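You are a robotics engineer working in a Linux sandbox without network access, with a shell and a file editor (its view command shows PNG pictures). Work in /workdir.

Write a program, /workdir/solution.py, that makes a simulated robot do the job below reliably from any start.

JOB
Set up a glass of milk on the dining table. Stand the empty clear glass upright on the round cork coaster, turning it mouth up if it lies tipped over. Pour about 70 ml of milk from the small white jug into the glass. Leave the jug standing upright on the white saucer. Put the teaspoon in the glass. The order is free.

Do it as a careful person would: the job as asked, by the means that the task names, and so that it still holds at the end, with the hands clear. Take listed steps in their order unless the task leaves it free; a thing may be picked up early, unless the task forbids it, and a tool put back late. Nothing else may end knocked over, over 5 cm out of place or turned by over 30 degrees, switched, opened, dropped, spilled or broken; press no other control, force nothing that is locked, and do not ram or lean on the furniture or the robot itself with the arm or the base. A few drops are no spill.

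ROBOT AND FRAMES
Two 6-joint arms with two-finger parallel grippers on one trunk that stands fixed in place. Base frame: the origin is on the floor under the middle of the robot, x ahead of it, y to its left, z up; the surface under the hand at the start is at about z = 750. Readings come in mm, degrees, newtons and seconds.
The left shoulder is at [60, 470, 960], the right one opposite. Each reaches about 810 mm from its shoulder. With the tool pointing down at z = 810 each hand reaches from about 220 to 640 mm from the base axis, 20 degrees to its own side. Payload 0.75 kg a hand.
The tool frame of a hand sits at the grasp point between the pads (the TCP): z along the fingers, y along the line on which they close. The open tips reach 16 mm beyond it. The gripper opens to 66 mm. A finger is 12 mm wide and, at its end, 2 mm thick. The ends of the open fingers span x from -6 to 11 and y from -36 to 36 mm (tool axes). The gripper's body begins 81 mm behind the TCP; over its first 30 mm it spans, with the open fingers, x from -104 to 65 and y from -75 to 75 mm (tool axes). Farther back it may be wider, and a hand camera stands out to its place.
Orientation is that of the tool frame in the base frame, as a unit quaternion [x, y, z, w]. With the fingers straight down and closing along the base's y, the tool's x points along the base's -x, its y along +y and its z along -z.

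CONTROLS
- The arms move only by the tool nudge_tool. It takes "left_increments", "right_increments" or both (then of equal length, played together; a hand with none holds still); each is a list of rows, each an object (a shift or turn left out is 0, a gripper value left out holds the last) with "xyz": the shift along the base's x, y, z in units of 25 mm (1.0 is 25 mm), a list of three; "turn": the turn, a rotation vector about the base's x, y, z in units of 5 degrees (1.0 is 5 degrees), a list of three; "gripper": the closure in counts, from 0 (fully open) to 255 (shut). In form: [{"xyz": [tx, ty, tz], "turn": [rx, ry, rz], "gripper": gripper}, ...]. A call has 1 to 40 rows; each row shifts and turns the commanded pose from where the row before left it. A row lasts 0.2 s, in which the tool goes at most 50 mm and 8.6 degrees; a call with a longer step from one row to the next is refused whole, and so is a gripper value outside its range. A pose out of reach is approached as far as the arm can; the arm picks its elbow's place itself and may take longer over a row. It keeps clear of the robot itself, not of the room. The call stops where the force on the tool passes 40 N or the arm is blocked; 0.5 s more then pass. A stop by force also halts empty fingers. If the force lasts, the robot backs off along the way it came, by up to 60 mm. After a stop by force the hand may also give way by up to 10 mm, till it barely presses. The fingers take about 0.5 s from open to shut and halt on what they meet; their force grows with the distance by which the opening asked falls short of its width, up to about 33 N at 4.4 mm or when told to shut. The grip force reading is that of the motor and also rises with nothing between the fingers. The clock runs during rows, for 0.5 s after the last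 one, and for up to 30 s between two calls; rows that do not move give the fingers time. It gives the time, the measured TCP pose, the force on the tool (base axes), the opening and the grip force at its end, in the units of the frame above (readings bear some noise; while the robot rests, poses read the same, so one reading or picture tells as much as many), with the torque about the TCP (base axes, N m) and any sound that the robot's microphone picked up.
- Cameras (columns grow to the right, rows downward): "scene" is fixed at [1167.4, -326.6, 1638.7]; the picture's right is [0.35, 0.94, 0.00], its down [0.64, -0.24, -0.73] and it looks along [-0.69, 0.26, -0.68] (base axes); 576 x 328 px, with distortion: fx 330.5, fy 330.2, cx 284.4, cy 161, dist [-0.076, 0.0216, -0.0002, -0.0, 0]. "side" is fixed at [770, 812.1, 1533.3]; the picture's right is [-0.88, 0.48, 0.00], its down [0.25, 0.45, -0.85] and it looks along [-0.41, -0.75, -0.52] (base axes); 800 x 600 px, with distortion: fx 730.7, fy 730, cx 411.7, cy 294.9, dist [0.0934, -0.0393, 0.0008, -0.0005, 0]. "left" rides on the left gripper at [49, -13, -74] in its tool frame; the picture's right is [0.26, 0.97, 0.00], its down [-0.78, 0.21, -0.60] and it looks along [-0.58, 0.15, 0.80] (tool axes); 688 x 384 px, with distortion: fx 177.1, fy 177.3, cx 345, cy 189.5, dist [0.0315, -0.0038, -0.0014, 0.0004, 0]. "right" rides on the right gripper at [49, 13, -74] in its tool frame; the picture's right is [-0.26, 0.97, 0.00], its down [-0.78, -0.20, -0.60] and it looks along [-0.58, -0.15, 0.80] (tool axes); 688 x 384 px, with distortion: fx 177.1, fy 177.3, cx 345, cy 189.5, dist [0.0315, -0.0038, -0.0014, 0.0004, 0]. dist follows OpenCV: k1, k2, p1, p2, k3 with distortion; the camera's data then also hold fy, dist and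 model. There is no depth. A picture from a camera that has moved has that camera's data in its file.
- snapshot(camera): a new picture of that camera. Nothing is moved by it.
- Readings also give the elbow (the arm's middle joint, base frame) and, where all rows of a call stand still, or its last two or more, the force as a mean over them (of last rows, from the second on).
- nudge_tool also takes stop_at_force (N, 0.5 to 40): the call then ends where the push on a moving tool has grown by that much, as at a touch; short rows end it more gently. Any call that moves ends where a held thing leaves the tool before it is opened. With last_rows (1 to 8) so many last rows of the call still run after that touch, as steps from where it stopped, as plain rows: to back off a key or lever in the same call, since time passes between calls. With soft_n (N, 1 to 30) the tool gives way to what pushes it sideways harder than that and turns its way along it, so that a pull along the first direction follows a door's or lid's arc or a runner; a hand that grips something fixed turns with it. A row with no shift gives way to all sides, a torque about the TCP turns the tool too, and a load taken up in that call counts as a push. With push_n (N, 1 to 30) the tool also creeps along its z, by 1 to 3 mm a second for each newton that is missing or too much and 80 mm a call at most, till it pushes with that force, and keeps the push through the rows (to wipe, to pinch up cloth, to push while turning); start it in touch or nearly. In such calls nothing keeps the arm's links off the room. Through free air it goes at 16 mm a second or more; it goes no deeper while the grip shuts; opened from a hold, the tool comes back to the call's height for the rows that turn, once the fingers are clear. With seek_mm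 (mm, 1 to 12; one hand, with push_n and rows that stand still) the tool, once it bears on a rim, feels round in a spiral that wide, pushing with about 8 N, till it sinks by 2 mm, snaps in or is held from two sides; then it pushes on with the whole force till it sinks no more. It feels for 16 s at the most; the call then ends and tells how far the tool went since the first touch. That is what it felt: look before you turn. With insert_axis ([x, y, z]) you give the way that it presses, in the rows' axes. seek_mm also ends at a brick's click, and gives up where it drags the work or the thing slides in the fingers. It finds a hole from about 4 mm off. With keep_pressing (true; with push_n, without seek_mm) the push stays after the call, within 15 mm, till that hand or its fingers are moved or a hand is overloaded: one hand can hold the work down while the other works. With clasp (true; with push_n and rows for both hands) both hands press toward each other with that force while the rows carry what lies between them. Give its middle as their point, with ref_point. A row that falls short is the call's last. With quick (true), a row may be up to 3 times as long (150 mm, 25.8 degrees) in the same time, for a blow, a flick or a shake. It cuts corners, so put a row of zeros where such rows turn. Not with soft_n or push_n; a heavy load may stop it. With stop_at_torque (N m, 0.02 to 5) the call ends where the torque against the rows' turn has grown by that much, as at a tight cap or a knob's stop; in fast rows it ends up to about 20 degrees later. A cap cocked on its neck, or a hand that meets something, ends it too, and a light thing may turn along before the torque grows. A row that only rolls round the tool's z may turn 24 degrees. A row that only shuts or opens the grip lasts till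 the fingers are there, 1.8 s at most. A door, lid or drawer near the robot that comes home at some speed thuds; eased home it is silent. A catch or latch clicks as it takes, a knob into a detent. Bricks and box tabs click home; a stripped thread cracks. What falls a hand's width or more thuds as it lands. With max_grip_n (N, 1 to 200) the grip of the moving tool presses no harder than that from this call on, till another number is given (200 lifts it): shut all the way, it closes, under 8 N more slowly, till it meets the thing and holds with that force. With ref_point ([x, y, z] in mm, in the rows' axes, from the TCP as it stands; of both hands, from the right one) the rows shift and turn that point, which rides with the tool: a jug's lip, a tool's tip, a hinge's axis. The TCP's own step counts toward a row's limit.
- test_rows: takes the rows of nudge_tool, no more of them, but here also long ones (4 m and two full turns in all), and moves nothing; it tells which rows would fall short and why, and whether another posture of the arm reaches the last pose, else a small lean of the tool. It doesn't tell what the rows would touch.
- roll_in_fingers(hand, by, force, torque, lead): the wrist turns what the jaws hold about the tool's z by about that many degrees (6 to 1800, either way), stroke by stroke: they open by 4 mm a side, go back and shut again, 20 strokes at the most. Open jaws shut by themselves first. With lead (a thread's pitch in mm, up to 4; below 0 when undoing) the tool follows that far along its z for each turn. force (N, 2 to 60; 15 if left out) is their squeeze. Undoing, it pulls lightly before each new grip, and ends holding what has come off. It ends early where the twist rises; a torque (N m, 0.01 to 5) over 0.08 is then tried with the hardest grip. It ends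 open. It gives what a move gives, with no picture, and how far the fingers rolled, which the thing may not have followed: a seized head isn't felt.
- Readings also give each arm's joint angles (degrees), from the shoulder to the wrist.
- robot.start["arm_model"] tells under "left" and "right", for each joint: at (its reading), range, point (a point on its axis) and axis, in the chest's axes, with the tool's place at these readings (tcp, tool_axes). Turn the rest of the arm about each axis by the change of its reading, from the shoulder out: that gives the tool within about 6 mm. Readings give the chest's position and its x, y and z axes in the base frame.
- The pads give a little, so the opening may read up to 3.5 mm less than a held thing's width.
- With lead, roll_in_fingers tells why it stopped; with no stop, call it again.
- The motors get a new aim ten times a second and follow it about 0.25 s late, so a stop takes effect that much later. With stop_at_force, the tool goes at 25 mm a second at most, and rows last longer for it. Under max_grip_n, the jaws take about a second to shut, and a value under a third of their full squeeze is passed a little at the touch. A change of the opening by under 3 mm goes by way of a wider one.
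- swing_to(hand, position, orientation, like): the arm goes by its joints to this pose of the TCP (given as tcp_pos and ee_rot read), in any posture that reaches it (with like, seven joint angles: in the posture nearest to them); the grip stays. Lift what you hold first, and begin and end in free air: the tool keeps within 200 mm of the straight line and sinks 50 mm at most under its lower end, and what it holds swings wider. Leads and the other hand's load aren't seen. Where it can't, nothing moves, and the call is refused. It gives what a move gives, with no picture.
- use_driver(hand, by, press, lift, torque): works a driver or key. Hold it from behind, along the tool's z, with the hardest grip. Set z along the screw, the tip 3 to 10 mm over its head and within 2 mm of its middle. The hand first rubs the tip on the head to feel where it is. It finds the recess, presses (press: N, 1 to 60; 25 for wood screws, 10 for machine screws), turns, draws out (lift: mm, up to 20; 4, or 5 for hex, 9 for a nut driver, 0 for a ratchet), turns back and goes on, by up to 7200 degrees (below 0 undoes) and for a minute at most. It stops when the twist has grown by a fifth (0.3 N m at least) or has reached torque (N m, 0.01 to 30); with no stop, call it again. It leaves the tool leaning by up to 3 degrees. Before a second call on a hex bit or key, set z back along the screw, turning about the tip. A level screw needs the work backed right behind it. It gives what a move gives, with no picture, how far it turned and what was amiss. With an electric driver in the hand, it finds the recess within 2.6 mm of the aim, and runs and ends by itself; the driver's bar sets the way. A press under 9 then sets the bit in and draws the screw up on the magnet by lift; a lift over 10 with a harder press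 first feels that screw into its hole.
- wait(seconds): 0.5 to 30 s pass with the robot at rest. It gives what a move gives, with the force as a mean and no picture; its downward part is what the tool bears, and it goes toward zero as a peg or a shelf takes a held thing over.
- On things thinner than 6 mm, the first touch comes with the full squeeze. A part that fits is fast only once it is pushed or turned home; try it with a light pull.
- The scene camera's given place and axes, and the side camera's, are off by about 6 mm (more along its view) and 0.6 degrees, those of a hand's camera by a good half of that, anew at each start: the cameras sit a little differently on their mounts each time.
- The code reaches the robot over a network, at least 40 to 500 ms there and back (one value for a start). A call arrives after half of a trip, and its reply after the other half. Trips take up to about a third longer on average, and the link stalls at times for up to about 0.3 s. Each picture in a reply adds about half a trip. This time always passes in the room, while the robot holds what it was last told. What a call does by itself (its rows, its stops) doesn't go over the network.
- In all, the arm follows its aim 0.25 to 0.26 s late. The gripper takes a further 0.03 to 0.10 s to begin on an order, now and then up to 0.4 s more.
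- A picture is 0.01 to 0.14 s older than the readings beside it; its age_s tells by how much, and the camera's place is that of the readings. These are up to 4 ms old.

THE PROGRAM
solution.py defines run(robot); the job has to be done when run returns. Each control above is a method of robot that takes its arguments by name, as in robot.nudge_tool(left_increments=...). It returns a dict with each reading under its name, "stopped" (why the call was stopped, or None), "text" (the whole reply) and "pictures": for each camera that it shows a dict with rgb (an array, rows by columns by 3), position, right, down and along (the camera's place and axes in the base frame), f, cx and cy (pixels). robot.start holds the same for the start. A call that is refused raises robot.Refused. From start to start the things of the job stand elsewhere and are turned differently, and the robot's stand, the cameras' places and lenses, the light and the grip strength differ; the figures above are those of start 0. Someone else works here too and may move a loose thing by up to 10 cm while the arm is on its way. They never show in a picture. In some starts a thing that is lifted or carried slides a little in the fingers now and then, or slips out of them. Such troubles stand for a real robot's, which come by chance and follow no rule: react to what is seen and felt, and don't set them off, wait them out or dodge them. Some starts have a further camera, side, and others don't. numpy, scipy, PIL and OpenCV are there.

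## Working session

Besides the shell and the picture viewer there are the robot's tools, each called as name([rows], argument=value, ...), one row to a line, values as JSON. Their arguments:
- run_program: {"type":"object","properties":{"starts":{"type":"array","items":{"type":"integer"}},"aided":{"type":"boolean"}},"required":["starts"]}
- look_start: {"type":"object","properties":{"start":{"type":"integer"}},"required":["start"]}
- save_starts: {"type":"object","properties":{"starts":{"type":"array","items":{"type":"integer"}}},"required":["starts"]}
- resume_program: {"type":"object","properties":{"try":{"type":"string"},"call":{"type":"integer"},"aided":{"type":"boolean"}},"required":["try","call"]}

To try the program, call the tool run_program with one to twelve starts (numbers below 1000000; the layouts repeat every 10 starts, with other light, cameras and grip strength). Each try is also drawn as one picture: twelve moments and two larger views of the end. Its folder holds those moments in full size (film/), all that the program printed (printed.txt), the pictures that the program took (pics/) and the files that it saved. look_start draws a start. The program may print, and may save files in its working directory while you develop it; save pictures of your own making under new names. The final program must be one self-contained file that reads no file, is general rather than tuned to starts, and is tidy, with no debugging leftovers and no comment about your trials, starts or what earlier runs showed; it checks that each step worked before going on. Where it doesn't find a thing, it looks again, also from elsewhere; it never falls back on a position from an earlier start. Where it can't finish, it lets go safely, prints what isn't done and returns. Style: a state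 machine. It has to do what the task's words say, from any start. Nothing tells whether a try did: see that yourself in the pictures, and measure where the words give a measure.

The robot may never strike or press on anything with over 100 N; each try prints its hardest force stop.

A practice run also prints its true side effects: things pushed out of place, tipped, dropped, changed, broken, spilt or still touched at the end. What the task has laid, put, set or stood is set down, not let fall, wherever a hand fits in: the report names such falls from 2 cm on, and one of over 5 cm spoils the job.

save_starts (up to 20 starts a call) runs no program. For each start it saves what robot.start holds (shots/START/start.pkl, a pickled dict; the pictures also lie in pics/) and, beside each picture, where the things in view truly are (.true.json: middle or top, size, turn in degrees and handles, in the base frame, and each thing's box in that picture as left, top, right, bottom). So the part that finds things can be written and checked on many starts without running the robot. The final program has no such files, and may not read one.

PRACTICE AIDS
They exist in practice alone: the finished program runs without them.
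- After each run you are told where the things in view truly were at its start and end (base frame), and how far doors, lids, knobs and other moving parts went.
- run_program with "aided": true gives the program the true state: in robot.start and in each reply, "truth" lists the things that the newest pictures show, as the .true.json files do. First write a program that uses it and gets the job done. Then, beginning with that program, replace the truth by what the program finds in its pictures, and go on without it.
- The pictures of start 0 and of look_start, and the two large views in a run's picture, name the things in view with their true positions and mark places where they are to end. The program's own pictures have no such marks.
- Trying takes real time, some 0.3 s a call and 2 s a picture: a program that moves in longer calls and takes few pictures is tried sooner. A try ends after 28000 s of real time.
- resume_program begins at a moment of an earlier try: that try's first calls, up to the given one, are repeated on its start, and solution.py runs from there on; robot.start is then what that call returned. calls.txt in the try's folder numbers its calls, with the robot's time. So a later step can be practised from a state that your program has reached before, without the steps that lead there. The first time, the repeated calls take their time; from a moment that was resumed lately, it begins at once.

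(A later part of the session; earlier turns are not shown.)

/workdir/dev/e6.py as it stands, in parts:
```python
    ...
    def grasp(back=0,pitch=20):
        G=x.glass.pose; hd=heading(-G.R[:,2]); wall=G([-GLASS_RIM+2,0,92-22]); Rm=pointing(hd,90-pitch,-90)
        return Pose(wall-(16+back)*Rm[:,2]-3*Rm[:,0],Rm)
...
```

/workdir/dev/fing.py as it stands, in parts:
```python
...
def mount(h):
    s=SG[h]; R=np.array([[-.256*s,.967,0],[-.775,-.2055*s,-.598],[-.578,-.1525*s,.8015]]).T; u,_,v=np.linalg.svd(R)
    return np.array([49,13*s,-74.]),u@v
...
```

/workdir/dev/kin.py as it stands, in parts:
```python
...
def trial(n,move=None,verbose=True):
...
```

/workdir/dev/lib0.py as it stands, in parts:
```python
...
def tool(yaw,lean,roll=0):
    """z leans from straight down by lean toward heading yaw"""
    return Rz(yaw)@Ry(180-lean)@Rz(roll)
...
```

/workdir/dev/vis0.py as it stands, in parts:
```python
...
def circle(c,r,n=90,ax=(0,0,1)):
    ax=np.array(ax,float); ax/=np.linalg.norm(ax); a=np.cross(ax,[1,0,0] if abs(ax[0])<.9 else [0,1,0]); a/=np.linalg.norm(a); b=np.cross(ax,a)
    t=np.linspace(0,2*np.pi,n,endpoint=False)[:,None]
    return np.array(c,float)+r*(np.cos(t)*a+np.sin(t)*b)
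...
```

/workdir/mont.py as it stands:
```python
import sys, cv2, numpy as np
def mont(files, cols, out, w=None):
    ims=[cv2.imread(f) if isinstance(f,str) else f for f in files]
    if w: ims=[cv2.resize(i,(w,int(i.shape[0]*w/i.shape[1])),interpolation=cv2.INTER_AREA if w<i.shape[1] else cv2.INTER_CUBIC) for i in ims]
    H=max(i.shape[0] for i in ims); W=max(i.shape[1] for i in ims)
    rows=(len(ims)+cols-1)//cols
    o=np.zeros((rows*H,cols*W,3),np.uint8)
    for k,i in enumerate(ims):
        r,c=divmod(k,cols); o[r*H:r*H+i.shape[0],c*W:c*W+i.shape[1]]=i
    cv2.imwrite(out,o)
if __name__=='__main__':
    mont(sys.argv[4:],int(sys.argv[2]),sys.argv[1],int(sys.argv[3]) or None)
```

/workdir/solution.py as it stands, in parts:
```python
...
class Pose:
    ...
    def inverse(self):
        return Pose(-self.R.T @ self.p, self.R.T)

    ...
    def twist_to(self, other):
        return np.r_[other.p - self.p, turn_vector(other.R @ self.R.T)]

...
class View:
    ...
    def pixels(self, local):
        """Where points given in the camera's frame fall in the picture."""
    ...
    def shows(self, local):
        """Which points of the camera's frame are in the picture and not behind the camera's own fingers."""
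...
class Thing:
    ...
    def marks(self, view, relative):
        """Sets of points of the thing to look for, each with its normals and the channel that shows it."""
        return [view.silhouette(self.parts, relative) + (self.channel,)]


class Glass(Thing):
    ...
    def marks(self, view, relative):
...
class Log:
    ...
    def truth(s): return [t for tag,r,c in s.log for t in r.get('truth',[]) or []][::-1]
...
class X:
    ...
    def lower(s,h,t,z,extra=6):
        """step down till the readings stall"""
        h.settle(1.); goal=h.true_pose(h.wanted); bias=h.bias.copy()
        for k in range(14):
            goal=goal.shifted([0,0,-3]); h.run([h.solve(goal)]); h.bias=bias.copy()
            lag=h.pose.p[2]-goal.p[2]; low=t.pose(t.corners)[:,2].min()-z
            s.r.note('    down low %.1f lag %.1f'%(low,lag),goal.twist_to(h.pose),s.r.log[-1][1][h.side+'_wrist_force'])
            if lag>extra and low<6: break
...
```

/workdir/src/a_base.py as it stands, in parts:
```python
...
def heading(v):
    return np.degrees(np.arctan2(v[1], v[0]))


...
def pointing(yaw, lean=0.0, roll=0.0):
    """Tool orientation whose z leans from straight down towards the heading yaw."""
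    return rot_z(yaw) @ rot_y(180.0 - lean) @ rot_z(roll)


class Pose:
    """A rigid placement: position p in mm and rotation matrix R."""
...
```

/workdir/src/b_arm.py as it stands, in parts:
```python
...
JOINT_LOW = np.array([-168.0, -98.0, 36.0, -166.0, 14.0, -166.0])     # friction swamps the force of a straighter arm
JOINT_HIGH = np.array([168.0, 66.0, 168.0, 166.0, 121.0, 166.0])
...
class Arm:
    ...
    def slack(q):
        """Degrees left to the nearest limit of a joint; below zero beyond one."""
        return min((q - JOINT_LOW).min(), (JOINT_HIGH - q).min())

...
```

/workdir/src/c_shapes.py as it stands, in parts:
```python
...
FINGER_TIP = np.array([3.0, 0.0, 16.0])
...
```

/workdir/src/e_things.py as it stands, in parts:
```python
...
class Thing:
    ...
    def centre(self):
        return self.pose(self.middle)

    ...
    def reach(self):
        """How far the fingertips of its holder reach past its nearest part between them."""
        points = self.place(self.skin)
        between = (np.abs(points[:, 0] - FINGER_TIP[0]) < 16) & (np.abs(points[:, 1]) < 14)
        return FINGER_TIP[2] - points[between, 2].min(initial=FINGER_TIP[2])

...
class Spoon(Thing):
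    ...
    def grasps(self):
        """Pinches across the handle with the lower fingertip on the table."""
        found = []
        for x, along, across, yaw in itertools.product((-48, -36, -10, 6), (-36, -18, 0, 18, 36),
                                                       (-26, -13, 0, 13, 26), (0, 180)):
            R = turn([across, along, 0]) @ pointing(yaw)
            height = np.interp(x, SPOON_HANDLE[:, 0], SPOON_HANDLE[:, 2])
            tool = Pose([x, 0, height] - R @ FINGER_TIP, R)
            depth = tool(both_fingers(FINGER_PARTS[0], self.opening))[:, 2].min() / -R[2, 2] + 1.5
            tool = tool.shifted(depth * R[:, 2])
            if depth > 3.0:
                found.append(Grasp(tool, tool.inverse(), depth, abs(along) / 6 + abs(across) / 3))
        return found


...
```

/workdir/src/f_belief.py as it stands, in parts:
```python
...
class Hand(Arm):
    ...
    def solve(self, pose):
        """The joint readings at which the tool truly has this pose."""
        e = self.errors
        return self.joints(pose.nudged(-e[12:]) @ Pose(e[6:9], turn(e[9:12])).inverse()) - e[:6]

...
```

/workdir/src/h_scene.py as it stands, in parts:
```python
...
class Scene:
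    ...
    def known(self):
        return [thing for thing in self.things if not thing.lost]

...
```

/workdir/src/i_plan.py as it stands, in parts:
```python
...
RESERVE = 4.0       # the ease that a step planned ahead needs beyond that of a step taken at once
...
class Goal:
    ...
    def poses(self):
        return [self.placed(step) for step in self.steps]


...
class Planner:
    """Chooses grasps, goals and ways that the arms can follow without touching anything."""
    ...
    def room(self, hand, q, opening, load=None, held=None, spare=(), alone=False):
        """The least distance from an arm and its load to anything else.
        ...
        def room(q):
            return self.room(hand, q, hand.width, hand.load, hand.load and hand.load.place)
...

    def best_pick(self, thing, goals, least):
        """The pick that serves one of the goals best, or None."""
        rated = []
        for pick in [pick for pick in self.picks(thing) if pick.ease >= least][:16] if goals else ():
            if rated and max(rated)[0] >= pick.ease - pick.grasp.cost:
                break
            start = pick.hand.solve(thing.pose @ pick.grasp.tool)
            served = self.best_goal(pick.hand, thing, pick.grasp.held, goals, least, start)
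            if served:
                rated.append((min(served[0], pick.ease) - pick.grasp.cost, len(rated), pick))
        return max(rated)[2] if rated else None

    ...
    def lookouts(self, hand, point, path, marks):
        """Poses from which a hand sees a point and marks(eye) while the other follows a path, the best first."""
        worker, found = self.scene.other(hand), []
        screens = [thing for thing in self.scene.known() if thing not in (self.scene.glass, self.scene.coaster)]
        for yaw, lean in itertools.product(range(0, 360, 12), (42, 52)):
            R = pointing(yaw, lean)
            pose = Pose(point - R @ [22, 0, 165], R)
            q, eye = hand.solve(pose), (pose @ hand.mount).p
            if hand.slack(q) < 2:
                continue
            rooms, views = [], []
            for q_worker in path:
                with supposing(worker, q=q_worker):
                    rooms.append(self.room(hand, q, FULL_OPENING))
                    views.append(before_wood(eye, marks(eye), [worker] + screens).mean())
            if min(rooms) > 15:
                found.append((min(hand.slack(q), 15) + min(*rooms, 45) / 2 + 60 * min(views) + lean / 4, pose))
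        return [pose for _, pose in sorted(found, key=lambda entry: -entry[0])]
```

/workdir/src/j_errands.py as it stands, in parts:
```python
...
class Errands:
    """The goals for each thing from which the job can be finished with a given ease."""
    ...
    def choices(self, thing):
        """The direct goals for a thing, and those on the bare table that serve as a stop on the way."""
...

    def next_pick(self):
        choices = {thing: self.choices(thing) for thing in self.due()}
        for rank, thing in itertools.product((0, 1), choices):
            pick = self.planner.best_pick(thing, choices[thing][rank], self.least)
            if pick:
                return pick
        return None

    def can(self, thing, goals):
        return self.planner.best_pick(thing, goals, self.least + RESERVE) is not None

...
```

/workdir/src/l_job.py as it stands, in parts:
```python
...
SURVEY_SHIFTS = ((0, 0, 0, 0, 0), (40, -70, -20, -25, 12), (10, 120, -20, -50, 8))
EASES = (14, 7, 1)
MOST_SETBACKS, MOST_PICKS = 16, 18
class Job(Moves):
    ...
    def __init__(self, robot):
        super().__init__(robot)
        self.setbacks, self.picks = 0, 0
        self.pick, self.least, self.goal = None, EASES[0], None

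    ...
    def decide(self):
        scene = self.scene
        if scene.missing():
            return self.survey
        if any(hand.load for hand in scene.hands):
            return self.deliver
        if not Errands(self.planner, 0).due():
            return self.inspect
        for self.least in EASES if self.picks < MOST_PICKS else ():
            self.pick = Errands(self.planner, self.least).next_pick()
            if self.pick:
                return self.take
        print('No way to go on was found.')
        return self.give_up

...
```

```bash
cd /workdir; python - <<'EOF'
def sub(f,a,b,n=1):
    s=open(f).read(); assert s.count(a)>=1,(f,a); open(f,'w').write(s.replace(a,b) if n==0 else s.replace(a,b,n))
f='src/b_arm.py'
sub(f,'''        """Degrees left to the nearest limit of a joint; below zero beyond one."""
        return min((q - JOINT_LOW).min(), (JOINT_HIGH - q).min())''','''        """The room left to the nearest limit of a joint, below zero beyond one. Degrees to a hard stop count double."""
        return min(((q - JOINT_LOW) * [2, 2, 1, 2, 1, 2]).min(), 2 * (JOINT_HIGH - q).min())''')
f='src/j_errands.py'
sub(f,'''    def next_pick(self):''','''    def next_pick(self, least):''')
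sub(f,'''best_pick(thing, choices[thing][rank], self.least)''','''best_pick(thing, choices[thing][rank], self.least, least)''')
sub(f,'''best_pick(thing, goals, self.least + RESERVE) is''','''best_pick(thing, goals, self.least + RESERVE, self.least + RESERVE) is''')
f='src/i_plan.py'
sub(f,'''    def best_pick(self, thing, goals, least):''','''    def best_pick(self, thing, goals, least, least_of_pick):''')
sub(f,'''if pick.ease >= least][:16]''','''if pick.ease >= least_of_pick][:16]''')
f='src/l_job.py'
sub(f,'''EASES = (14, 7, 1)''','''EASES = ((14, 14), (14, 7), (7, 7), (14, 1), (7, 1), (1, 1))     # asked of a goal and of the pick for it''')
sub(f,'''        for self.least in EASES if self.picks < MOST_PICKS else ():
            self.pick = Errands(self.planner, self.least).next_pick()''','''        for self.least, least_of_pick in EASES if self.picks < MOST_PICKS else ():
            self.pick = Errands(self.planner, self.least).next_pick(least_of_pick)''')
sub(f,"None, EASES[0], None","None, 0, None")
sub('src/e_things.py','abs(along) / 6 + abs(across) / 3','abs(along) / 6 + abs(across) / 2')
EOF
cat > /tmp/d.py <<'EOF'
exec(open('/workdir/dev/kin.py').read().split("if __name__")[0])
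_l=Planner.lookouts
def lk(s,hand,point,path,marks):
    r=_l(s,hand,point,path,marks); print('lookouts',hand.side,point,[(round(heading(p.R[:,2])),round(180-p.tilt)) for p in r[:8]])
    if not r:
        for yaw, lean in itertools.product(range(0, 360, 12), (42, 52)):
            R = pointing(yaw, lean); pose = Pose(point - R @ [22, 0, 165], R); q=hand.solve(pose)
            if hand.slack(q)>-10: print(yaw,lean,q,hand.slack(q),s.room(hand,q,66))
    return r
Planner.lookouts=lk
trial(0)
EOF
python /tmp/d.py | head -50
```

```text
lookouts left [290. -50. 796.] [(-120, 52), (-132, 52), (-108, 52), (-96, 52), (-144, 52)]
lookouts right [403. 176. 802.] []
12 52 [ 82.75  62.47  27.8  -50.45  74.77  78.08] -8.201475371360374 -23.299297308147054
24 42 [ 76.31  50.61  42.46 -36.32  63.37  62.12] 6.455197027708671 -31.282208590331734
24 52 [ 80.17  45.1   61.41 -54.57  53.45  82.51] 25.40638979202656 -4.620397354487537
36 42 [ 72.79  40.96  60.43 -32.76  47.77  52.45] 24.429104447117417 -27.12322794590581
36 52 [ 75.96  36.28  77.78 -58.02  36.63  79.4 ] 22.62976409267788 1.0543362391822626
48 42 [ 68.21  35.82  69.68 -22.86  36.52  34.02] 22.516770711674752 -23.057827096787292
48 52 [ 70.16  31.02  87.25 -56.53  20.87  68.8 ] 6.872438663003635 -7.583458638231761
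60 42 [62.95 33.83 73.19 -3.83 31.07  5.48] 17.07335316350008 -40.03257063577631
60 52 [ 63.25  28.91  90.99 -17.53   8.53  19.35] -5.467299668311721 -18.130917771138407
72 42 [ 57.59  34.81  71.47  17.39  33.86 -25.4 ] 19.86155236297973 -63.10813590936152
72 52 [ 56.16  29.95  89.15  51.8   15.88 -60.62] 1.8795351757497087 -43.371823376407846
84 42 [ 52.73  38.83  64.29  30.32  43.47 -47.29] 28.291724844420003 -49.722634095504546
84 52 [ 49.91  34.14  81.66  58.54  31.19 -77.05] 17.18517140964568 -52.369375556171256
96 42 [ 48.82  46.59  50.04  35.59  57.48 -59.77] 14.039592054951065 -46.17207952840835
96 52 [ 45.14  41.62  67.92  55.9   47.57 -82.01] 31.916248398112103 -31.814590819017972
108 52 [ 42.02  54.31  43.78  51.9   66.16 -81.37] 7.778429761703229 -46.77533024560937
lookouts right [403. 176. 802.] []
12 52 [ 82.75  62.47  27.8  -50.45  74.77  78.08] -8.201475371360374 -23.299297308147054
24 42 [ 76.31  50.61  42.46 -36.32  63.37  62.12] 6.455197027708671 -31.282208590331734
24 52 [ 80.17  45.1   61.41 -54.57  53.45  82.51] 25.40638979202656 -4.620397354487537
36 42 [ 72.79  40.96  60.43 -32.76  47.77  52.45] 24.429104447117417 -27.12322794590581
36 52 [ 75.96  36.28  77.78 -58.02  36.63  79.4 ] 22.62976409267788 1.0543362391822626
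48 42 [ 68.21  35.82  69.68 -22.86  36.52  34.02] 22.516770711674752 -23.057827096787292
48 52 [ 70.16  31.02  87.25 -56.53  20.87  68.8 ] 6.872438663003635 -7.583458638231761
60 42 [62.95 33.83 73.19 -3.83 31.07  5.48] 17.07335316350008 -40.03257063577631
60 52 [ 63.25  28.91  90.99 -17.53   8.53  19.35] -5.467299668311721 -18.130917771138407
72 42 [ 57.59  34.81  71.47  17.39  33.86 -25.4 ] 19.86155236297973 -63.10813590936152
72 52 [ 56.16  29.95  89.15  51.8   15.88 -60.62] 1.8795351757497087 -43.371823376407846
84 42 [ 52.73  38.83  64.29  30.32  43.47 -47.29] 28.291724844420003 -49.722634095504546
84 52 [ 49.91  34.14  81.66  58.54  31.19 -77.05] 17.18517140964568 -52.369375556171256
96 42 [ 48.82  46.59  50.04  35.59  57.48 -59.77] 14.039592054951065 -46.17207952840835
96 52 [ 45.14  41.62  67.92  55.9   47.57 -82.01] 31.916248398112103 -31.814590819017972
108 52 [ 42.02  54.31  43.78  51.9   66.16 -81.37] 7.778429761703229 -46.77533024560937
lookouts right [403. 176. 802.] []
12 52 [ 82.75  62.47  27.8  -50.45  74.77  78.08] -8.201475371360374 -23.299297308147054
24 42 [ 76.31  50.61  42.46 -36.32  63.37  62.12] 6.455197027708671 -31.282208590331734
24 52 [ 80.17  45.1   61.41 -54.57  53.45  82.51] 25.40638979202656 -4.620397354487537
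36 42 [ 72.79  40.96  60.43 -32.76  47.77  52.45] 24.429104447117417 -27.12322794590581
36 52 [ 75.96  36.28  77.78 -58.02  36.63  79.4 ] 22.62976409267788 1.0543362391822626
48 42 [ 68.21  35.82  69.68 -22.86  36.52  34.02] 22.516770711674752 -23.057827096787292
48 52 [ 70.16  31.02  87.25 -56.53  20.87  68.8 ] 6.872438663003635 -7.583458638231761
60 42 [62.95 33.83 73.19 -3.83 31.07  5.48] 17.07335316350008 -40.03257063577631
60 52 [ 63.25  28.91  90.99 -17.53   8.53  19.35] -5.467299668311721 -18.130917771138407
72 42 [ 57.59  34.81  71.47  17.39  33.86 -25.4 ] 19.86155236297973 -63.10813590936152
72 52 [ 56.16  29.95  89.15  51.8   15.88 -60.62] 1.8795351757497087 -43.371823376407846
84 42 [ 52.73  38.83  64.29  30.32  43.47 -47.29] 28.291724844420003 -49.722634095504546
84 52 [ 49.91  34.14  81.66  58.54  31.19 -77.05] 17.18517140964568 -52.369375556171256
96 42 [ 48.82  46.59  50.04  35.59  57.48 -59.77] 14.039592054951065 -46.17207952840835
```

```bash
cd /workdir; ls runs/009_start6/pics | sed -n 1,24p | tr '\n' ' '; head -14 runs/009_start6/calls.txt | cut -c1-150; du -sh runs; df -h /workdir | tail -1
python - <<'EOF'
def sub(f,a,b,n=1):
    s=open(f).read(); assert s.count(a)>=1,(f,a); open(f,'w').write(s.replace(a,b) if n==0 else s.replace(a,b,n))
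f='src/i_plan.py'
sub(f,'''        for yaw, lean in itertools.product(range(0, 360, 12), (42, 52)):
            R = pointing(yaw, lean)
            pose = Pose(point - R @ [22, 0, 165], R)''','''        for yaw, lean, distance in itertools.product(range(0, 360, 12), (42, 52), (165, 230, 320)):
            R = pointing(yaw, lean)
            pose = Pose(point - R @ [22, 0, distance], R)''')
sub(f,'''                found.append((min(hand.slack(q), 15) + min(*rooms, 45) / 2 + 60 * min(views) + lean / 4, pose))''',
'''                merit = min(hand.slack(q), 15) + min(*rooms, 45) / 2 + 60 * min(views) + lean / 4 - distance / 4
                found.append((merit, pose))''')
EOF
cat > dev/tail.py <<'EOF'


# ---- development logging
import pickle, traceback, time
np.set_printoptions(suppress=True,linewidth=220,precision=1)
class Log:
    def __init__(s,robot): s.robot=robot; s.start=robot.start; s.Refused=robot.Refused; s.log=[({k:v for k,v in robot.start.items()},None)]; s.out=open('notes.txt','w'); s.truth=list(robot.start.get('truth') or []); s.t=0; s.job=None
    def __getattr__(s,name):
        f=getattr(s.robot,name)
        def call(**kw):
            try: r=f(**kw)
            except s.Refused as e: s.note('REFUSED',e); raise
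            k=dict(r); k['pictures']={c:{a:b for a,b in p.items() if a!='rgb'} for c,p in (r.get('pictures') or {}).items()}
            s.log.append((k,{'call':name,'kw':kw})); s.truth=list(r.get('truth') or [])+s.truth[:40]; s.t=r.get('time_s',s.t)
            if r.get('stopped'): s.note('STOP',r['stopped'],[r.get(h+'_wrist_force') for h in('left','right')])
            for h in('left','right'):
                if h+'_increments' in kw:
                    F=np.linalg.norm(r[h+'_wrist_force'])
                    if F>28: s.note('   force',h,round(F),r[h+'_joint angles'])
            if 'sound' in r['text'].lower(): s.note('SOUND',[l for l in r['text'].split('\n') if 'sound' in l.lower()])
            return r
        return call
    def note(s,*a): print('[%d %.0fs]'%(len(s.log)-1,s.t),*a,file=s.out,flush=True)
def true_poses(T):
    T={t['name']:t for t in T[::-1]}; o={}
    for a,b in (('milk jug','jug'),('saucer','saucer'),('coaster','coaster'),('teaspoon','teaspoon'),('tumbler','glass')):
        if a in T: o[b]=T[a]
    return o
def overlay(view,things,k=2,gamma=.7):
    im=cv2.resize((255*(view.rgb/255.)**gamma).astype(np.uint8)[...,::-1],None,fx=k,fy=k,interpolation=cv2.INTER_CUBIC)
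    for t in things:
        if t.place is None: continue
        rel=view.pose.inverse()@t.pose
        for X,N,line in t.marks(view,rel):
            if len(X):
                c=rel(X)
                for u,v in view.pixels(c[view.shows(c)]): cv2.circle(im,(int(((u+.5)*k-.5)*16),int(((v+.5)*k-.5)*16)),9,(0,0,255) if line=='line' else (0,255,0),-1,cv2.LINE_AA,4)
    return im
def wrapm(cls,name,after=None,before=None):
    f=getattr(cls,name); static=isinstance(cls.__dict__.get(name),staticmethod)
    def g(*a,**k):
        if before: before(*a)
        r=f(*a,**k)
        if after: after(r,*a)
        return r
    g.__name__=name; setattr(cls,name,staticmethod(g) if static else g)
def run(robot):
    R=Log(robot); last={}; looks=[]
    def err(t):
        T=true_poses(R.log[-1][0].get('truth') or []).get(t.name)
        if not T: return ''
        c=np.array(T.get('centre',T.get('top')),float)
        mine={'jug':lambda:t.pose([18.1,0,50]),'glass':lambda:t.pose([0,0,46]),'teaspoon':lambda:t.pose([0,0,7])}.get(t.name,lambda:np.r_[t.pose.p[:2],c[2]])()
        return '(%s%s)'%(','.join('%.0f'%v for v in mine-c),' t%d/%d'%(round(t.pose.tilt),T['tilt']) if t.holder and 'tilt' in T else '')
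    wrapm(Belief,'accept',after=lambda r,b,g:last.update(g=g))
    def looked(r,sc,h):
        v,seen=r; g=last.pop('g',None); n=len(R.log)-1
        looks.append(dict(n=n,side=h.side,tool=(h.pose.p,h.pose.R),mount=(h.mount.p,h.mount.R),width=h.width,poses={t.name:(t.pose.p,t.pose.R) for t in sc.known()},state=last.get('state')))
        R.note('  look',h.side[0],'w%.1f'%h.width,*(['%.0f/%.1f'%(np.linalg.norm(g.twists[:3]),np.linalg.norm(g.twists[3:6]))]+['%s%s %s%s'%(t.name[:5],'*'*bool(t.holder),'%d:%.2f'%(g.count[t],g.support[t]) if t in g.count else 'OUT',err(t)) for t in sc.known() if g.count.get(t,99)>9 and not t.base] if g else ['not aligned']))
        cv2.imwrite('o%03d.jpg'%n,overlay(v,sc.known()),[cv2.IMWRITE_JPEG_QUALITY,85])
    wrapm(Scene,'look',after=looked)
    wrapm(Scene,'find',after=lambda r,sc,v:R.note('found',*['%s %s y%.0f t%.0f;'%(t.name,t.centre.round(),t.pose.yaw,t.pose.tilt) for t in sc.known()]))
    wrapm(Arm,'settle',after=lambda r,h,*a:r>2.6 and R.note('     settle left %.1f'%r))
    wrapm(Moves,'press_down',before=lambda h,height,give:last.update(h0=(height(),len(R.log))),after=lambda r,h,height,give:R.note('   pressed: height %.1f -> %.1f in %d'%(last['h0'][0],height(),len(R.log)-last['h0'][1])))
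    wrapm(Job,'read_level',after=lambda r,j,o:R.note('   tilt %.1f milk %.1f'%(j.scene.jug.pose.tilt,j.scene.milk)))
    wrapm(Job,'choose_goal',after=lambda g,j,h,t:R.note('   goal',g.kind,g.base.name if g.base else g.poses[-1].p,g.yaw,'q',h.solve(g.poses[-1]@t.place.inverse()),'reach %.0f'%t.reach()))
    fm=fit_mount
    def fm2(m,v):
        r=fm(m,v); R.note('mount',m.twist_to(r[0]),'%.2f'%r[1]); return r
    globals()['fit_mount']=fm2
    def entering(name):
        def f(j):
            last['state']=name; p=j.pick
            R.note('==',name,*(['%s %s ease %.0f cost %.0f tip'%(p.hand.side,p.thing.name,p.ease,p.grasp.cost),p.grasp.tool(FINGER_TIP),p.hand.solve(p.thing.pose@p.grasp.tool)] if name=='take' else []))
        return f
    for name in 'calibrate survey take deliver set_down pour dip inspect recover give_up report'.split(): wrapm(Job,name,before=entering(name))
    import builtins
    def pr(*a,**k):
        builtins.print(*a,**k)
        if 'file' not in k: R.note('PRINT',*a)
    globals()['print']=pr
    try: Job(R).run()
    except Exception: R.note(traceback.format_exc()); print(traceback.format_exc()[-500:])
    pickle.dump((R.log,looks),open('log.pkl','wb'))
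EOF
cat > mk.sh <<'EOF'
#!/bin/bash
cd /workdir; cat src/[a-z]_*.py > final.py; if [ "$1" = final ]; then cp final.py solution.py; else cat final.py dev/tail.py $1 > solution.py; fi; python -c "import ast;ast.parse(open('solution.py').read())"
EOF
./mk.sh; (python dev/kin.py 6 0 1 2 3 > /tmp/a.txt 2>&1 &  python dev/kin.py 4 5 7 8 9 > /tmp/b.txt 2>&1; wait); cat /tmp/a.txt /tmp/b.txt | grep -v "^   r jug e25.*saucer\|^   . glass"
```

```text
000_left.json 000_left.png 000_right.json 000_right.png 000_scene.json 000_scene.png 000_side.json 000_side.png 002_left.json 002_left.png 004_left.json 004_left.png 008_right.json 008_right.png 010_right.json 010_right.png 014_right.json 014_right.png 017_right.json 017_right.png 019_right.json 019_right.png 022_left.json 022_left.png 1 2.4 s nudge_tool
2 2.5 s snapshot
3 4.0 s nudge_tool
4 4.1 s snapshot
5 6.0 s nudge_tool
6 9.4 s nudge_tool
7 9.5 s snapshot
8 10.9 s nudge_tool
9 11.0 s snapshot
10 12.9 s nudge_tool
11 16.5 s nudge_tool
12 16.6 s snapshot
13 19.5 s nudge_tool
14 19.6 s snapshot
722M	runs
/dev/vda        252G  2.3G   79G   3% /
6 OK 3s 
   l teaspoon e19(L14) x-11 c16 q3 61 -> rest [490 100] y30 q3 79 
   l teaspoon e23(L14) x-48 c0 q3 59 -> dip glass y45 q3 67
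0 OK 5s 
   r teaspoon e25(L14) x3 c3 q3 67 -> rest [390   0] y240 q3 77 
   l teaspoon e22(L14) x-48 c0 q3 58 -> dip glass y240 q3 74
1 OK 2s 
   l teaspoon e25(L14) x-48 c0 q3 87 -> dip glass y45 q3 83
2 OK 2s 
   r jug e25(L14) b42 q3 97 -> rest [ 490 -250] y120 q3 93 
   l teaspoon e25(L14) x-48 c0 q3 69 -> dip glass y30 q3 71
3 OK 4s 
   l teaspoon e17(L14) x2 c12 q3 61 -> rest [390 100] y90 q3 96 
   l teaspoon e25(L14) x-48 c0 q3 69 -> dip glass y45 q3 67
4 OK 2s 
   r jug e25(L14) b42 q3 99 -> rest [ 340 -250] y90 q3 99 
   l teaspoon e25(L14) x-48 c0 q3 71 -> dip glass y60 q3 79
5 OK 3s 
   l teaspoon e13(L14) x2 c12 q3 61 -> rest [490 150] y240 q3 72 
   l teaspoon e25(L14) x-48 c0 q3 68 -> dip glass y180 q3 67
7 OK 12s 
   l teaspoon e17(L14) x3 c19 q3 64 -> rest [290 -50] y90 q3 77 
   r teaspoon e25(L14) x-48 c0 q3 98 -> dip glass y285 q3 80
8 OK 2s 
   l teaspoon e25(L14) x-48 c0 q3 71 -> dip glass y30 q3 90
9 OK 2s 
   l teaspoon e22(L14) x-48 c0 q3 58 -> dip glass y180 q3 70
```

run_program(starts=[9,1], aided=true)

```text
start 9: the program ran to its end; ended at 260 s after 177 calls; force stops 0; side effects: none; picture: runs/011_start9/film.png
truly, at the start (base frame, mm): tumbler middle [479.0, -86.0, 788.0], turned 82.0 degrees; coaster top [367.0, -23.0, 756.0], turned -134.0 degrees; milk jug middle [309.0, -271.0, 800.0], turned -12.0 degrees; saucer top [498.0, -466.0, 756.0], turned 81.0 degrees; teaspoon middle [571.0, 181.0, 757.0], turned -78.0 degrees
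truly, at the end (base frame, mm): tumbler middle [365.0, -19.0, 802.0], turned -73.0 degrees; coaster top [368.0, -21.0, 756.0], turned -134.0 degrees; milk jug middle [315.0, -253.0, 800.0], turned 0.0 degrees; saucer top [498.0, -466.0, 756.0], turned 81.0 degrees; teaspoon middle [571.0, 181.0, 757.0], turned -78.0 degrees; saucer middle [498.0, -466.0, 760.0], turned 81.0 degrees
Setback: the glass is not seen where it was.
Not found: glass.
Not done: the glass on the coaster; about 70 ml of milk in the glass; the jug on the saucer; the teaspoon in the glass. The glass holds 0 ml.

start 1: the program ran to its end; ended at 276 s after 176 calls; force stops 0; side effects: none; picture: runs/011_start1/film.png
truly, at the start (base frame, mm): tumbler middle [479.0, -86.0, 788.0], turned 82.0 degrees; coaster top [339.0, 80.0, 756.0], turned 164.0 degrees; milk jug middle [319.0, -188.0, 800.0], turned 7.0 degrees; saucer top [542.0, -344.0, 756.0], turned -27.0 degrees; teaspoon middle [466.0, 147.0, 757.0], turned -60.0 degrees; lid middle [600.0, -100.0, 857.0], turned 0.0 degrees
truly, at the end (base frame, mm): tumbler middle [288.0, -67.0, 796.0], turned -46.0 degrees; coaster top [339.0, 80.0, 756.0], turned 164.0 degrees; milk jug middle [319.0, -188.0, 800.0], turned 7.0 degrees; saucer top [542.0, -344.0, 756.0], turned -27.0 degrees; teaspoon middle [466.0, 147.0, 757.0], turned -60.0 degrees; saucer middle [542.0, -344.0, 760.0], turned -27.0 degrees
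Setback: the glass is not seen where it was.
Not found: glass.
Not done: the glass on the coaster; about 70 ml of milk in the glass; the jug on the saucer; the teaspoon in the glass. The glass holds 0 ml.
```

```bash
cd /workdir; cut -c1-190 runs/011_start9/notes.txt | head -75
```

```text
[0 0s] == calibrate
[5 7s] mount [ 3.  -1.  -0.7 -0.8  0.5 -0.1] 0.86
[10 14s] mount [0.5 1.1 1.  0.3 0.4 0.6] 0.85
[10 14s] == survey
[14 22s]   look r w65.9 2/0.3 coast 50:1.00(12,4,0) jug 168:0.94(-2,9,0)
[16 26s]   look r w65.9 6/2.6 coast 48:0.97(-7,4,0) jug 242:0.89(-9,6,0)
[18 29s]   look r w65.9 2/0.8 jug 180:0.86(-8,7,0)
[20 34s]   look r w65.9 1/0.7 coast 67:0.92(-10,9,0)
[22 37s]   look r w65.9 3/0.4 coast 27:1.00(-13,8,0) jug 195:0.98(-9,8,0)
[26 44s]   look l w65.9 1/0.1 coast 45:1.00(-7,5,0) jug 106:0.83(-7,5,0)
[28 47s]   look l w65.9 7/0.5 coast 45:1.00(-6,4,0) jug 74:0.81(-6,4,0)
[30 51s]   look l w65.9 0/0.0
[32 56s]   look l w65.9 3/0.4 coast 46:0.97(-6,4,0)
[34 59s]   look l w65.9 2/0.1 coast 28:1.00(-7,4,0)
[34 59s] found saucer [ 488. -462.  767.] y0 t0; coaster [360. -19. 753.] y0 t0; jug [ 302. -267.  800.] y-13 t0; tea tin [590. -92. 808.] y85 t0; teaspoon [564. 186. 757.] y-77 t0; glass [4
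[34 59s] == take right glass ease 25 cost 0 tip [-36.4   0.   67. ] [ 65.6  45.1  96.  -99.   59.1  52. ]
[37 70s]   look r w65.9 5/1.5 coast 74:0.91(-7,5,0) tea t 47:0.56 teasp 46:0.92(-7,7,0) glass 147:0.66(-8,7,-2)
[41 75s]   look r w29.0 1/0.3 coast 77:0.81(-7,5,0) tea t 56:0.74 glass 185:0.68(-8,7,-2)
[44 79s]   look r w29.0 1/0.2 coast 43:0.64(-7,5,0) tea t 28:0.35 teasp 45:0.54(-5,9,0) glass 150:0.75(-8,7,-2)
[48 83s]   look r w29.0 1/0.1 tea t 30:0.35 teasp 47:0.56(-5,9,0) glass 170:0.71(-8,7,-2)
[51 88s]   look r w4.6 2/0.1 coast 63:0.59(-7,5,0) tea t 36:0.57 glass* 165:0.66(-8,7,-2 t78/79)
[57 94s]   look r w2.9 1/0.2 coast 93:0.72(-7,5,0) tea t 42:0.57 glass* 158:0.70(-8,8,-2 t70/71)
[57 94s] == deliver
[57 94s]    goal rest coaster 90 q [53.8 40.2 70.8 -0.8 68.7 52. ] reach 21
[59 98s]   look r w2.9 1/0.3 coast 127:0.76(-7,4,0) tea t 32:0.76 glass* 188:0.58(-8,5,-3 t49/50)
[61 102s]   look r w2.9 3/0.3 sauce 151:1.00(-10,3,0) coast 79:0.64(-7,5,0) teasp 12:0.13(-6,9,0) glass* 178:0.55(-9,6,-4 t18/21)
[63 105s]   look r w2.9 2/0.4 sauce 89:1.00(-7,2,0) coast 55:0.91(-7,5,0) jug 348:0.53(-7,5,0) teasp 57:0.73(-7,7,0) glass* 153:0.69(-5,7,-2 t4/6)
[63 105s] == set_down
[66 108s]   look r w2.9 0/0.1 sauce 78:1.00(-7,2,0) coast 72:0.96(-7,5,0) jug 336:0.55(-7,5,0) teasp 66:0.76(-8,6,0) glass* 152:0.69(-5,7,-2 t0/4)
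[73 116s]   look r w2.9 1/0.0 sauce 69:1.00(-7,2,0) coast 78:0.90(-7,5,0) jug 305:0.49(-7,5,0) teasp 67:0.79(-9,5,0) glass* 150:0.72(-4,7,-3 t0/4)
[84 128s]    pressed: height 9.2 -> -5.3 in 8
[86 129s]   look r w29.3 1/0.4 sauce 48:0.73(-6,3,0) coast 92:0.77(-7,4,0) jug 204:0.34(-6,6,0) tea t 71:0.45 glass 181:0.44(-7,3,0)
[89 134s]   look r w29.3 1/0.2 sauce 65:0.98(-6,3,0) coast 79:0.62(-7,4,0) jug 349:0.77(-6,6,0) tea t 70:0.39 glass 111:0.50(-7,3,0)
[89 134s] == take right jug ease 25 cost 1 tip [ 21.6 -19.4  74.1] [ 34.5   7.1 127.4   3.7  44.9  -3.4]
[91 137s]   look r w29.3 1/0.2 sauce 112:1.00(-6,4,0) jug 250:0.96(-6,6,0) tea t 61:0.62
[94 140s]   look r w29.3 1/0.0 sauce 104:1.00(-6,4,0) jug 245:0.97(-6,6,0) tea t 61:0.66
[96 142s]   look r w29.3 0/0.0 sauce 107:1.00(-6,4,0) jug 275:0.96(-6,6,0) tea t 61:0.62
[104 150s]   look r w29.3 1/0.0 sauce 115:1.00(-6,4,0) jug 289:0.97(-6,6,0) tea t 61:0.72
[108 156s]   look r w5.0 1/0.1 sauce 134:1.00(-6,4,0) coast 11:0.65(-7,4,0) jug* 243:1.00(-7,7,1 t3/3) glass 73:0.80(-7,3,0)
[112 161s]   look r w4.9 0/0.1 sauce 125:1.00(-6,4,0) jug* 245:1.00(-7,7,1 t4/4) glass 38:0.52(-7,3,0)
[112 161s] == deliver
[112 161s]    goal pour glass 330 q [ 75.5  49.7  66.5 -77.6  94.5  76.9] reach 17
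[115 168s]   look l w65.9 6/0.5 sauce 27:1.00(-6,3,0) coast 75:0.74(-6,3,0) jug* OUT(-8,4,-1 t4/4) tea t 97:0.38 glass 107:0.19(-6,3,0)
[116 168s]   look l w65.9 0/0.1 sauce 27:1.00(-6,3,0) coast 75:0.77(-6,3,0) jug* OUT(-8,4,-1 t4/4) tea t 97:0.41 glass OUT(-6,3,0)
[116 168s] PRINT Setback: the glass is not seen where it was.
[116 168s] == recover
[116 168s] == survey
[117 168s]   look r w4.9 0/0.1 sauce 129:1.00(-6,3,0) jug* 248:1.00(-5,5,0 t4/4)
[120 177s]   look l w65.9 4/0.2 coast 65:0.64(-6,3,0) jug* 125:0.48(-5,5,1 t4/4) tea t 30:0.52 teasp 49:1.00(-5,6,0)
[122 180s]   look l w65.9 1/0.2 coast 44:0.91(-6,3,0) jug* 48:0.97(-6,2,2 t3/4) tea t 68:0.41 teasp 24:0.95(-5,6,0)
[124 183s]   look l w65.9 4/0.4 tea t 44:0.94 teasp 77:0.98(-5,6,0)
[126 188s]   look l w65.9 2/0.3 coast 44:0.88(-5,3,0) tea t 62:0.52 teasp 62:1.00(-4,6,0)
[128 190s]   look l w65.9 2/0.4 sauce 32:1.00(-5,2,0) coast 31:0.83(-5,3,0) tea t 60:0.41 teasp 48:0.95(-4,6,0)
[128 190s] found saucer [ 493. -464.  767.] y0 t0; coaster [363. -18. 753.] y0 t0; jug [ 307. -265.  836.] y-10 t4; tea tin [597. -95. 808.] y90 t0; teaspoon [567. 187. 757.] y-77 t0;
[129 190s]   look r w4.9 0/0.1 sauce 133:1.00(-6,2,0) coast 11:0.53(-5,3,0) jug* 244:1.00(-5,5,1 t4/5)
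[132 196s]   look l w65.9 3/0.2 sauce 24:1.00(-6,3,0) coast 27:0.66(-5,3,0) tea t 45:0.57 teasp 55:1.00(-4,6,0)
[134 199s]   look l w65.9 4/0.2 sauce 92:1.00(-5,3,0) coast 98:0.85(-5,3,0) jug* 35:0.93(-7,4,1 t5/5) tea t 34:0.66 teasp 29:0.82(-4,5,0)
[135 203s]    force left 30 [39.8, 42.3, 0.0, 41.6, -10.8, 96.0, 95.0]
[136 203s]   look l w65.9 2/0.2 teasp 92:0.93(-4,5,0)
[138 207s]   look l w65.9 2/0.4 sauce 86:0.92(-5,2,0) tea t 50:0.40 teasp 102:0.89(-4,5,0)
[140 210s]   look l w65.9 1/0.2 coast 37:0.86(-5,3,0) jug* OUT(-6,4,1 t5/5) tea t 28:0.63 teasp 48:0.97(-4,5,0)
[140 210s] found saucer [ 493. -464.  767.] y0 t0; coaster [363. -18. 753.] y0 t0; jug [ 307. -263.  836.] y-10 t5; tea tin [595. -98. 808.] y95 t0; teaspoon [567. 186. 757.] y-77 t0;
[141 210s]   look r w4.9 0/0.1 sauce 134:1.00(-5,2,0) coast 11:0.76(-5,3,0) jug* 245:1.00(-5,5,1 t5/5)
[144 216s]   look l w65.9 1/0.3 tea t 36:0.86 teasp 79:0.98(-4,4,0)
[146 218s]   look l w65.9 2/0.2 coast 27:0.81(-5,2,0) tea t 79:0.72 teasp 14:1.00(-4,4,0)
[148 222s]   look l w65.9 0/0.0
[150 226s]   look l w65.9 3/0.3 tea t 74:0.44 teasp 88:0.96(-4,4,0)
[152 229s]   look l w65.9 1/0.1 coast 73:0.55(-5,2,0)
[152 229s] found saucer [ 493. -465.  767.] y0 t0; coaster [363. -19. 753.] y0 t0; jug [ 309. -263.  836.] y-10 t5; tea tin [596. -99. 808.] y92 t0; teaspoon [567. 185. 757.] y-77 t0;
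[152 229s] PRINT Not found: glass.
[152 229s] == give_up
[154 232s]   look r w4.9 1/0.1 sauce 174:1.00(-5,1,0) jug* 245:1.00(-5,3,-0 t0/1)
[154 232s] == set_down
[156 234s]   look r w4.9 1/0.1 sauce 174:1.00(-5,1,0) jug* 245:1.00(-4,3,-1 t0/1)
[160 238s]   look r w4.9 1/0.1 sauce 162:1.00(-5,1,0) jug* 245:1.00(-4,3,-1 t0/0)
```

```bash
cd /workdir; cut -c1-190 runs/011_start1/notes.txt | sed -n 14,52p
```

```text
[34 58s]   look l w66.0 1/0.2 sauce 40:1.00(2,6,0) coast 33:1.00(-5,5,0) jug 21:1.00(-1,2,0)
[34 58s] found saucer [ 544. -338.  767.] y0 t0; coaster [334.  85. 753.] y0 t0; jug [ 318. -186.  800.] y8 t0; tea tin [601. -95. 808.] y1 t0; teaspoon [461. 153. 757.] y-59 t0; glass [478.
[34 58s] == take right glass ease 18 cost 0 tip [-36.4   0.   67. ] [ 63.3  44.6  97.6 -99.5  59.3  49.6]
[37 70s]   look r w65.8 3/1.1 tea t 51:0.77 teasp 48:0.95(-3,3,0) glass 157:0.75(1,6,-2)
[43 76s]   look r w28.5 0/0.3 tea t 56:0.58 glass 195:0.70(1,6,-2)
[46 80s]   look r w28.5 2/0.1 tea t 29:0.33 glass 163:0.67(1,6,-2)
[57 91s]   look r w28.5 1/0.1 tea t 31:0.33 glass 180:0.68(1,6,-2)
[63 99s]   look r w3.9 2/0.1 tea t 34:0.50 glass* 199:0.59(4,6,-5 t74/77)
[66 102s]   look r w3.1 1/0.1 tea t 34:0.39 glass* 177:0.74(4,6,-5 t67/70)
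[66 102s] == deliver
[66 102s]    goal rest [290. -50. 750.] 120 q [58.1 30.7 87.7 -4.4 63.8 29.9] reach 16
[68 106s]   look r w3.1 2/0.6 sauce 57:1.00(4,6,0) coast 43:0.70(-1,6,0) tea t 33:0.61 glass* 172:0.67(2,11,-7 t35/39)
[70 110s]   look r w2.7 3/0.7 sauce 86:1.00(4,6,0) coast 58:0.66(-1,7,0) jug 388:0.97(2,4,0) glass* 209:0.50(1,11,-4 t2/7)
[70 110s] == set_down
[77 116s]   look r w2.7 0/0.1 sauce 84:1.00(4,6,0) coast 49:0.79(-1,7,0) jug 376:0.97(2,4,0) glass* 181:0.54(2,13,-4 t3/8)
[80 120s]   look r w2.7 0/0.1 sauce 76:1.00(4,6,0) coast 37:0.33(-1,7,0) jug 415:0.97(2,4,0) glass* 193:0.55(2,11,-6 t3/11)
[89 130s]    pressed: height 8.5 -> -2.8 in 7
[91 132s]   look r w28.7 3/0.2 sauce 79:1.00(5,8,0) coast 25:0.38(-1,9,0) jug 389:0.96(2,6,0) tea t OUT glass 205:0.73(1,7,0)
[94 137s]   look r w28.7 1/0.1 sauce 84:1.00(4,9,0) coast 41:0.71(-2,10,0) jug 373:0.91(1,7,0) tea t 28:0.72 glass 127:0.59(-0,7,0)
[94 137s] == take right jug ease 25 cost 1 tip [21.6 19.4 74.1] [ 49.6  23.4 102.   -1.4  60.3 -89.9]
[96 142s]   look r w28.7 0/0.3 jug 245:0.97(1,7,0) teasp 41:0.46(-4,8,0) glass OUT(-0,7,0)
[99 145s]   look r w28.7 0/0.0 jug 246:0.97(1,7,0) teasp 43:0.43(-3,8,0) glass OUT(-1,7,0)
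[103 149s]   look r w28.7 0/0.0 jug 263:0.97(1,7,0) teasp 41:0.40(-3,8,0) glass OUT(-1,7,0)
[103 149s] PRINT Setback: the glass is not seen where it was.
[103 149s] == recover
[104 151s] == survey
[107 158s]   look r w65.5 2/0.2 sauce 70:1.00(4,9,0) coast 70:1.00(-2,10,0) jug 151:0.96(1,7,0) tea t 64:0.31
[109 161s]   look r w65.5 1/0.1 sauce 49:1.00(4,9,0) coast 21:1.00(-2,10,0) jug 177:1.00(1,7,0) tea t 69:0.47 teasp 22:0.94(-3,9,0)
[111 164s]   look r w65.5 0/0.2 sauce 90:1.00(4,10,0) tea t 106:0.82
[113 169s]   look r w65.5 2/0.2 sauce 126:1.00(5,9,0) coast 19:0.93(-2,10,0) jug 187:0.95(2,7,0) tea t 76:0.47
[115 172s]   look r w65.5 2/0.1 sauce 50:1.00(5,9,0) coast 20:0.93(-2,10,0) jug 126:0.96(2,7,0) tea t 66:0.55 teasp 40:1.00(-3,9,0)
[119 178s]   look l w66.0 2/0.3 coast 73:0.73(-2,10,0) jug 202:0.89(2,7,0) tea t 34:0.58 teasp 54:0.98(-2,10,0)
[121 181s]   look l w66.0 1/0.2 coast 69:1.00(-2,10,0) jug 78:0.93(2,7,0) tea t 68:0.37 teasp 58:0.98(-3,10,0)
[123 184s]   look l w66.0 4/0.8 tea t 51:0.95 teasp 94:0.89(-4,11,0)
[125 189s]   look l w66.0 3/0.5 coast 91:0.60(-3,10,0) jug 10:0.09(1,7,0) tea t 60:0.63 teasp 74:0.95(-4,11,0)
[127 191s]   look l w66.0 1/0.3 sauce 40:1.00(4,10,0) coast 33:0.92(-3,10,0) jug 18:1.00(1,7,0) tea t 59:0.45 teasp 45:0.97(-4,11,0)
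[127 191s] found saucer [ 546. -334.  767.] y0 t0; coaster [336.  90. 753.] y0 t0; jug [ 320. -181.  800.] y8 t0; tea tin [601. -87. 808.] y1 t0; teaspoon [462. 158. 757.] y-59 t0;
[131 199s]   look r w65.5 1/0.1 sauce 79:1.00(4,10,0) jug 28:1.00(1,7,0) tea t 73:0.55 teasp 95:0.95(-4,11,0)
[133 202s]   look r w65.5 2/0.2 sauce 40:1.00(4,10,0) coast 70:0.93(-3,9,0) jug 268:0.96(1,7,0) tea t 63:0.53 teasp 74:0.98(-4,11,0)
```

```bash
cd /workdir; python mont.py viz/a.png 2 1000 runs/011_start9/o115.jpg runs/011_start9/o120.jpg runs/011_start1/o096.jpg runs/011_start1/o080.jpg runs/011_start1/o094.jpg runs/011_start1/o109.jpg
```

```text
(no output)
```

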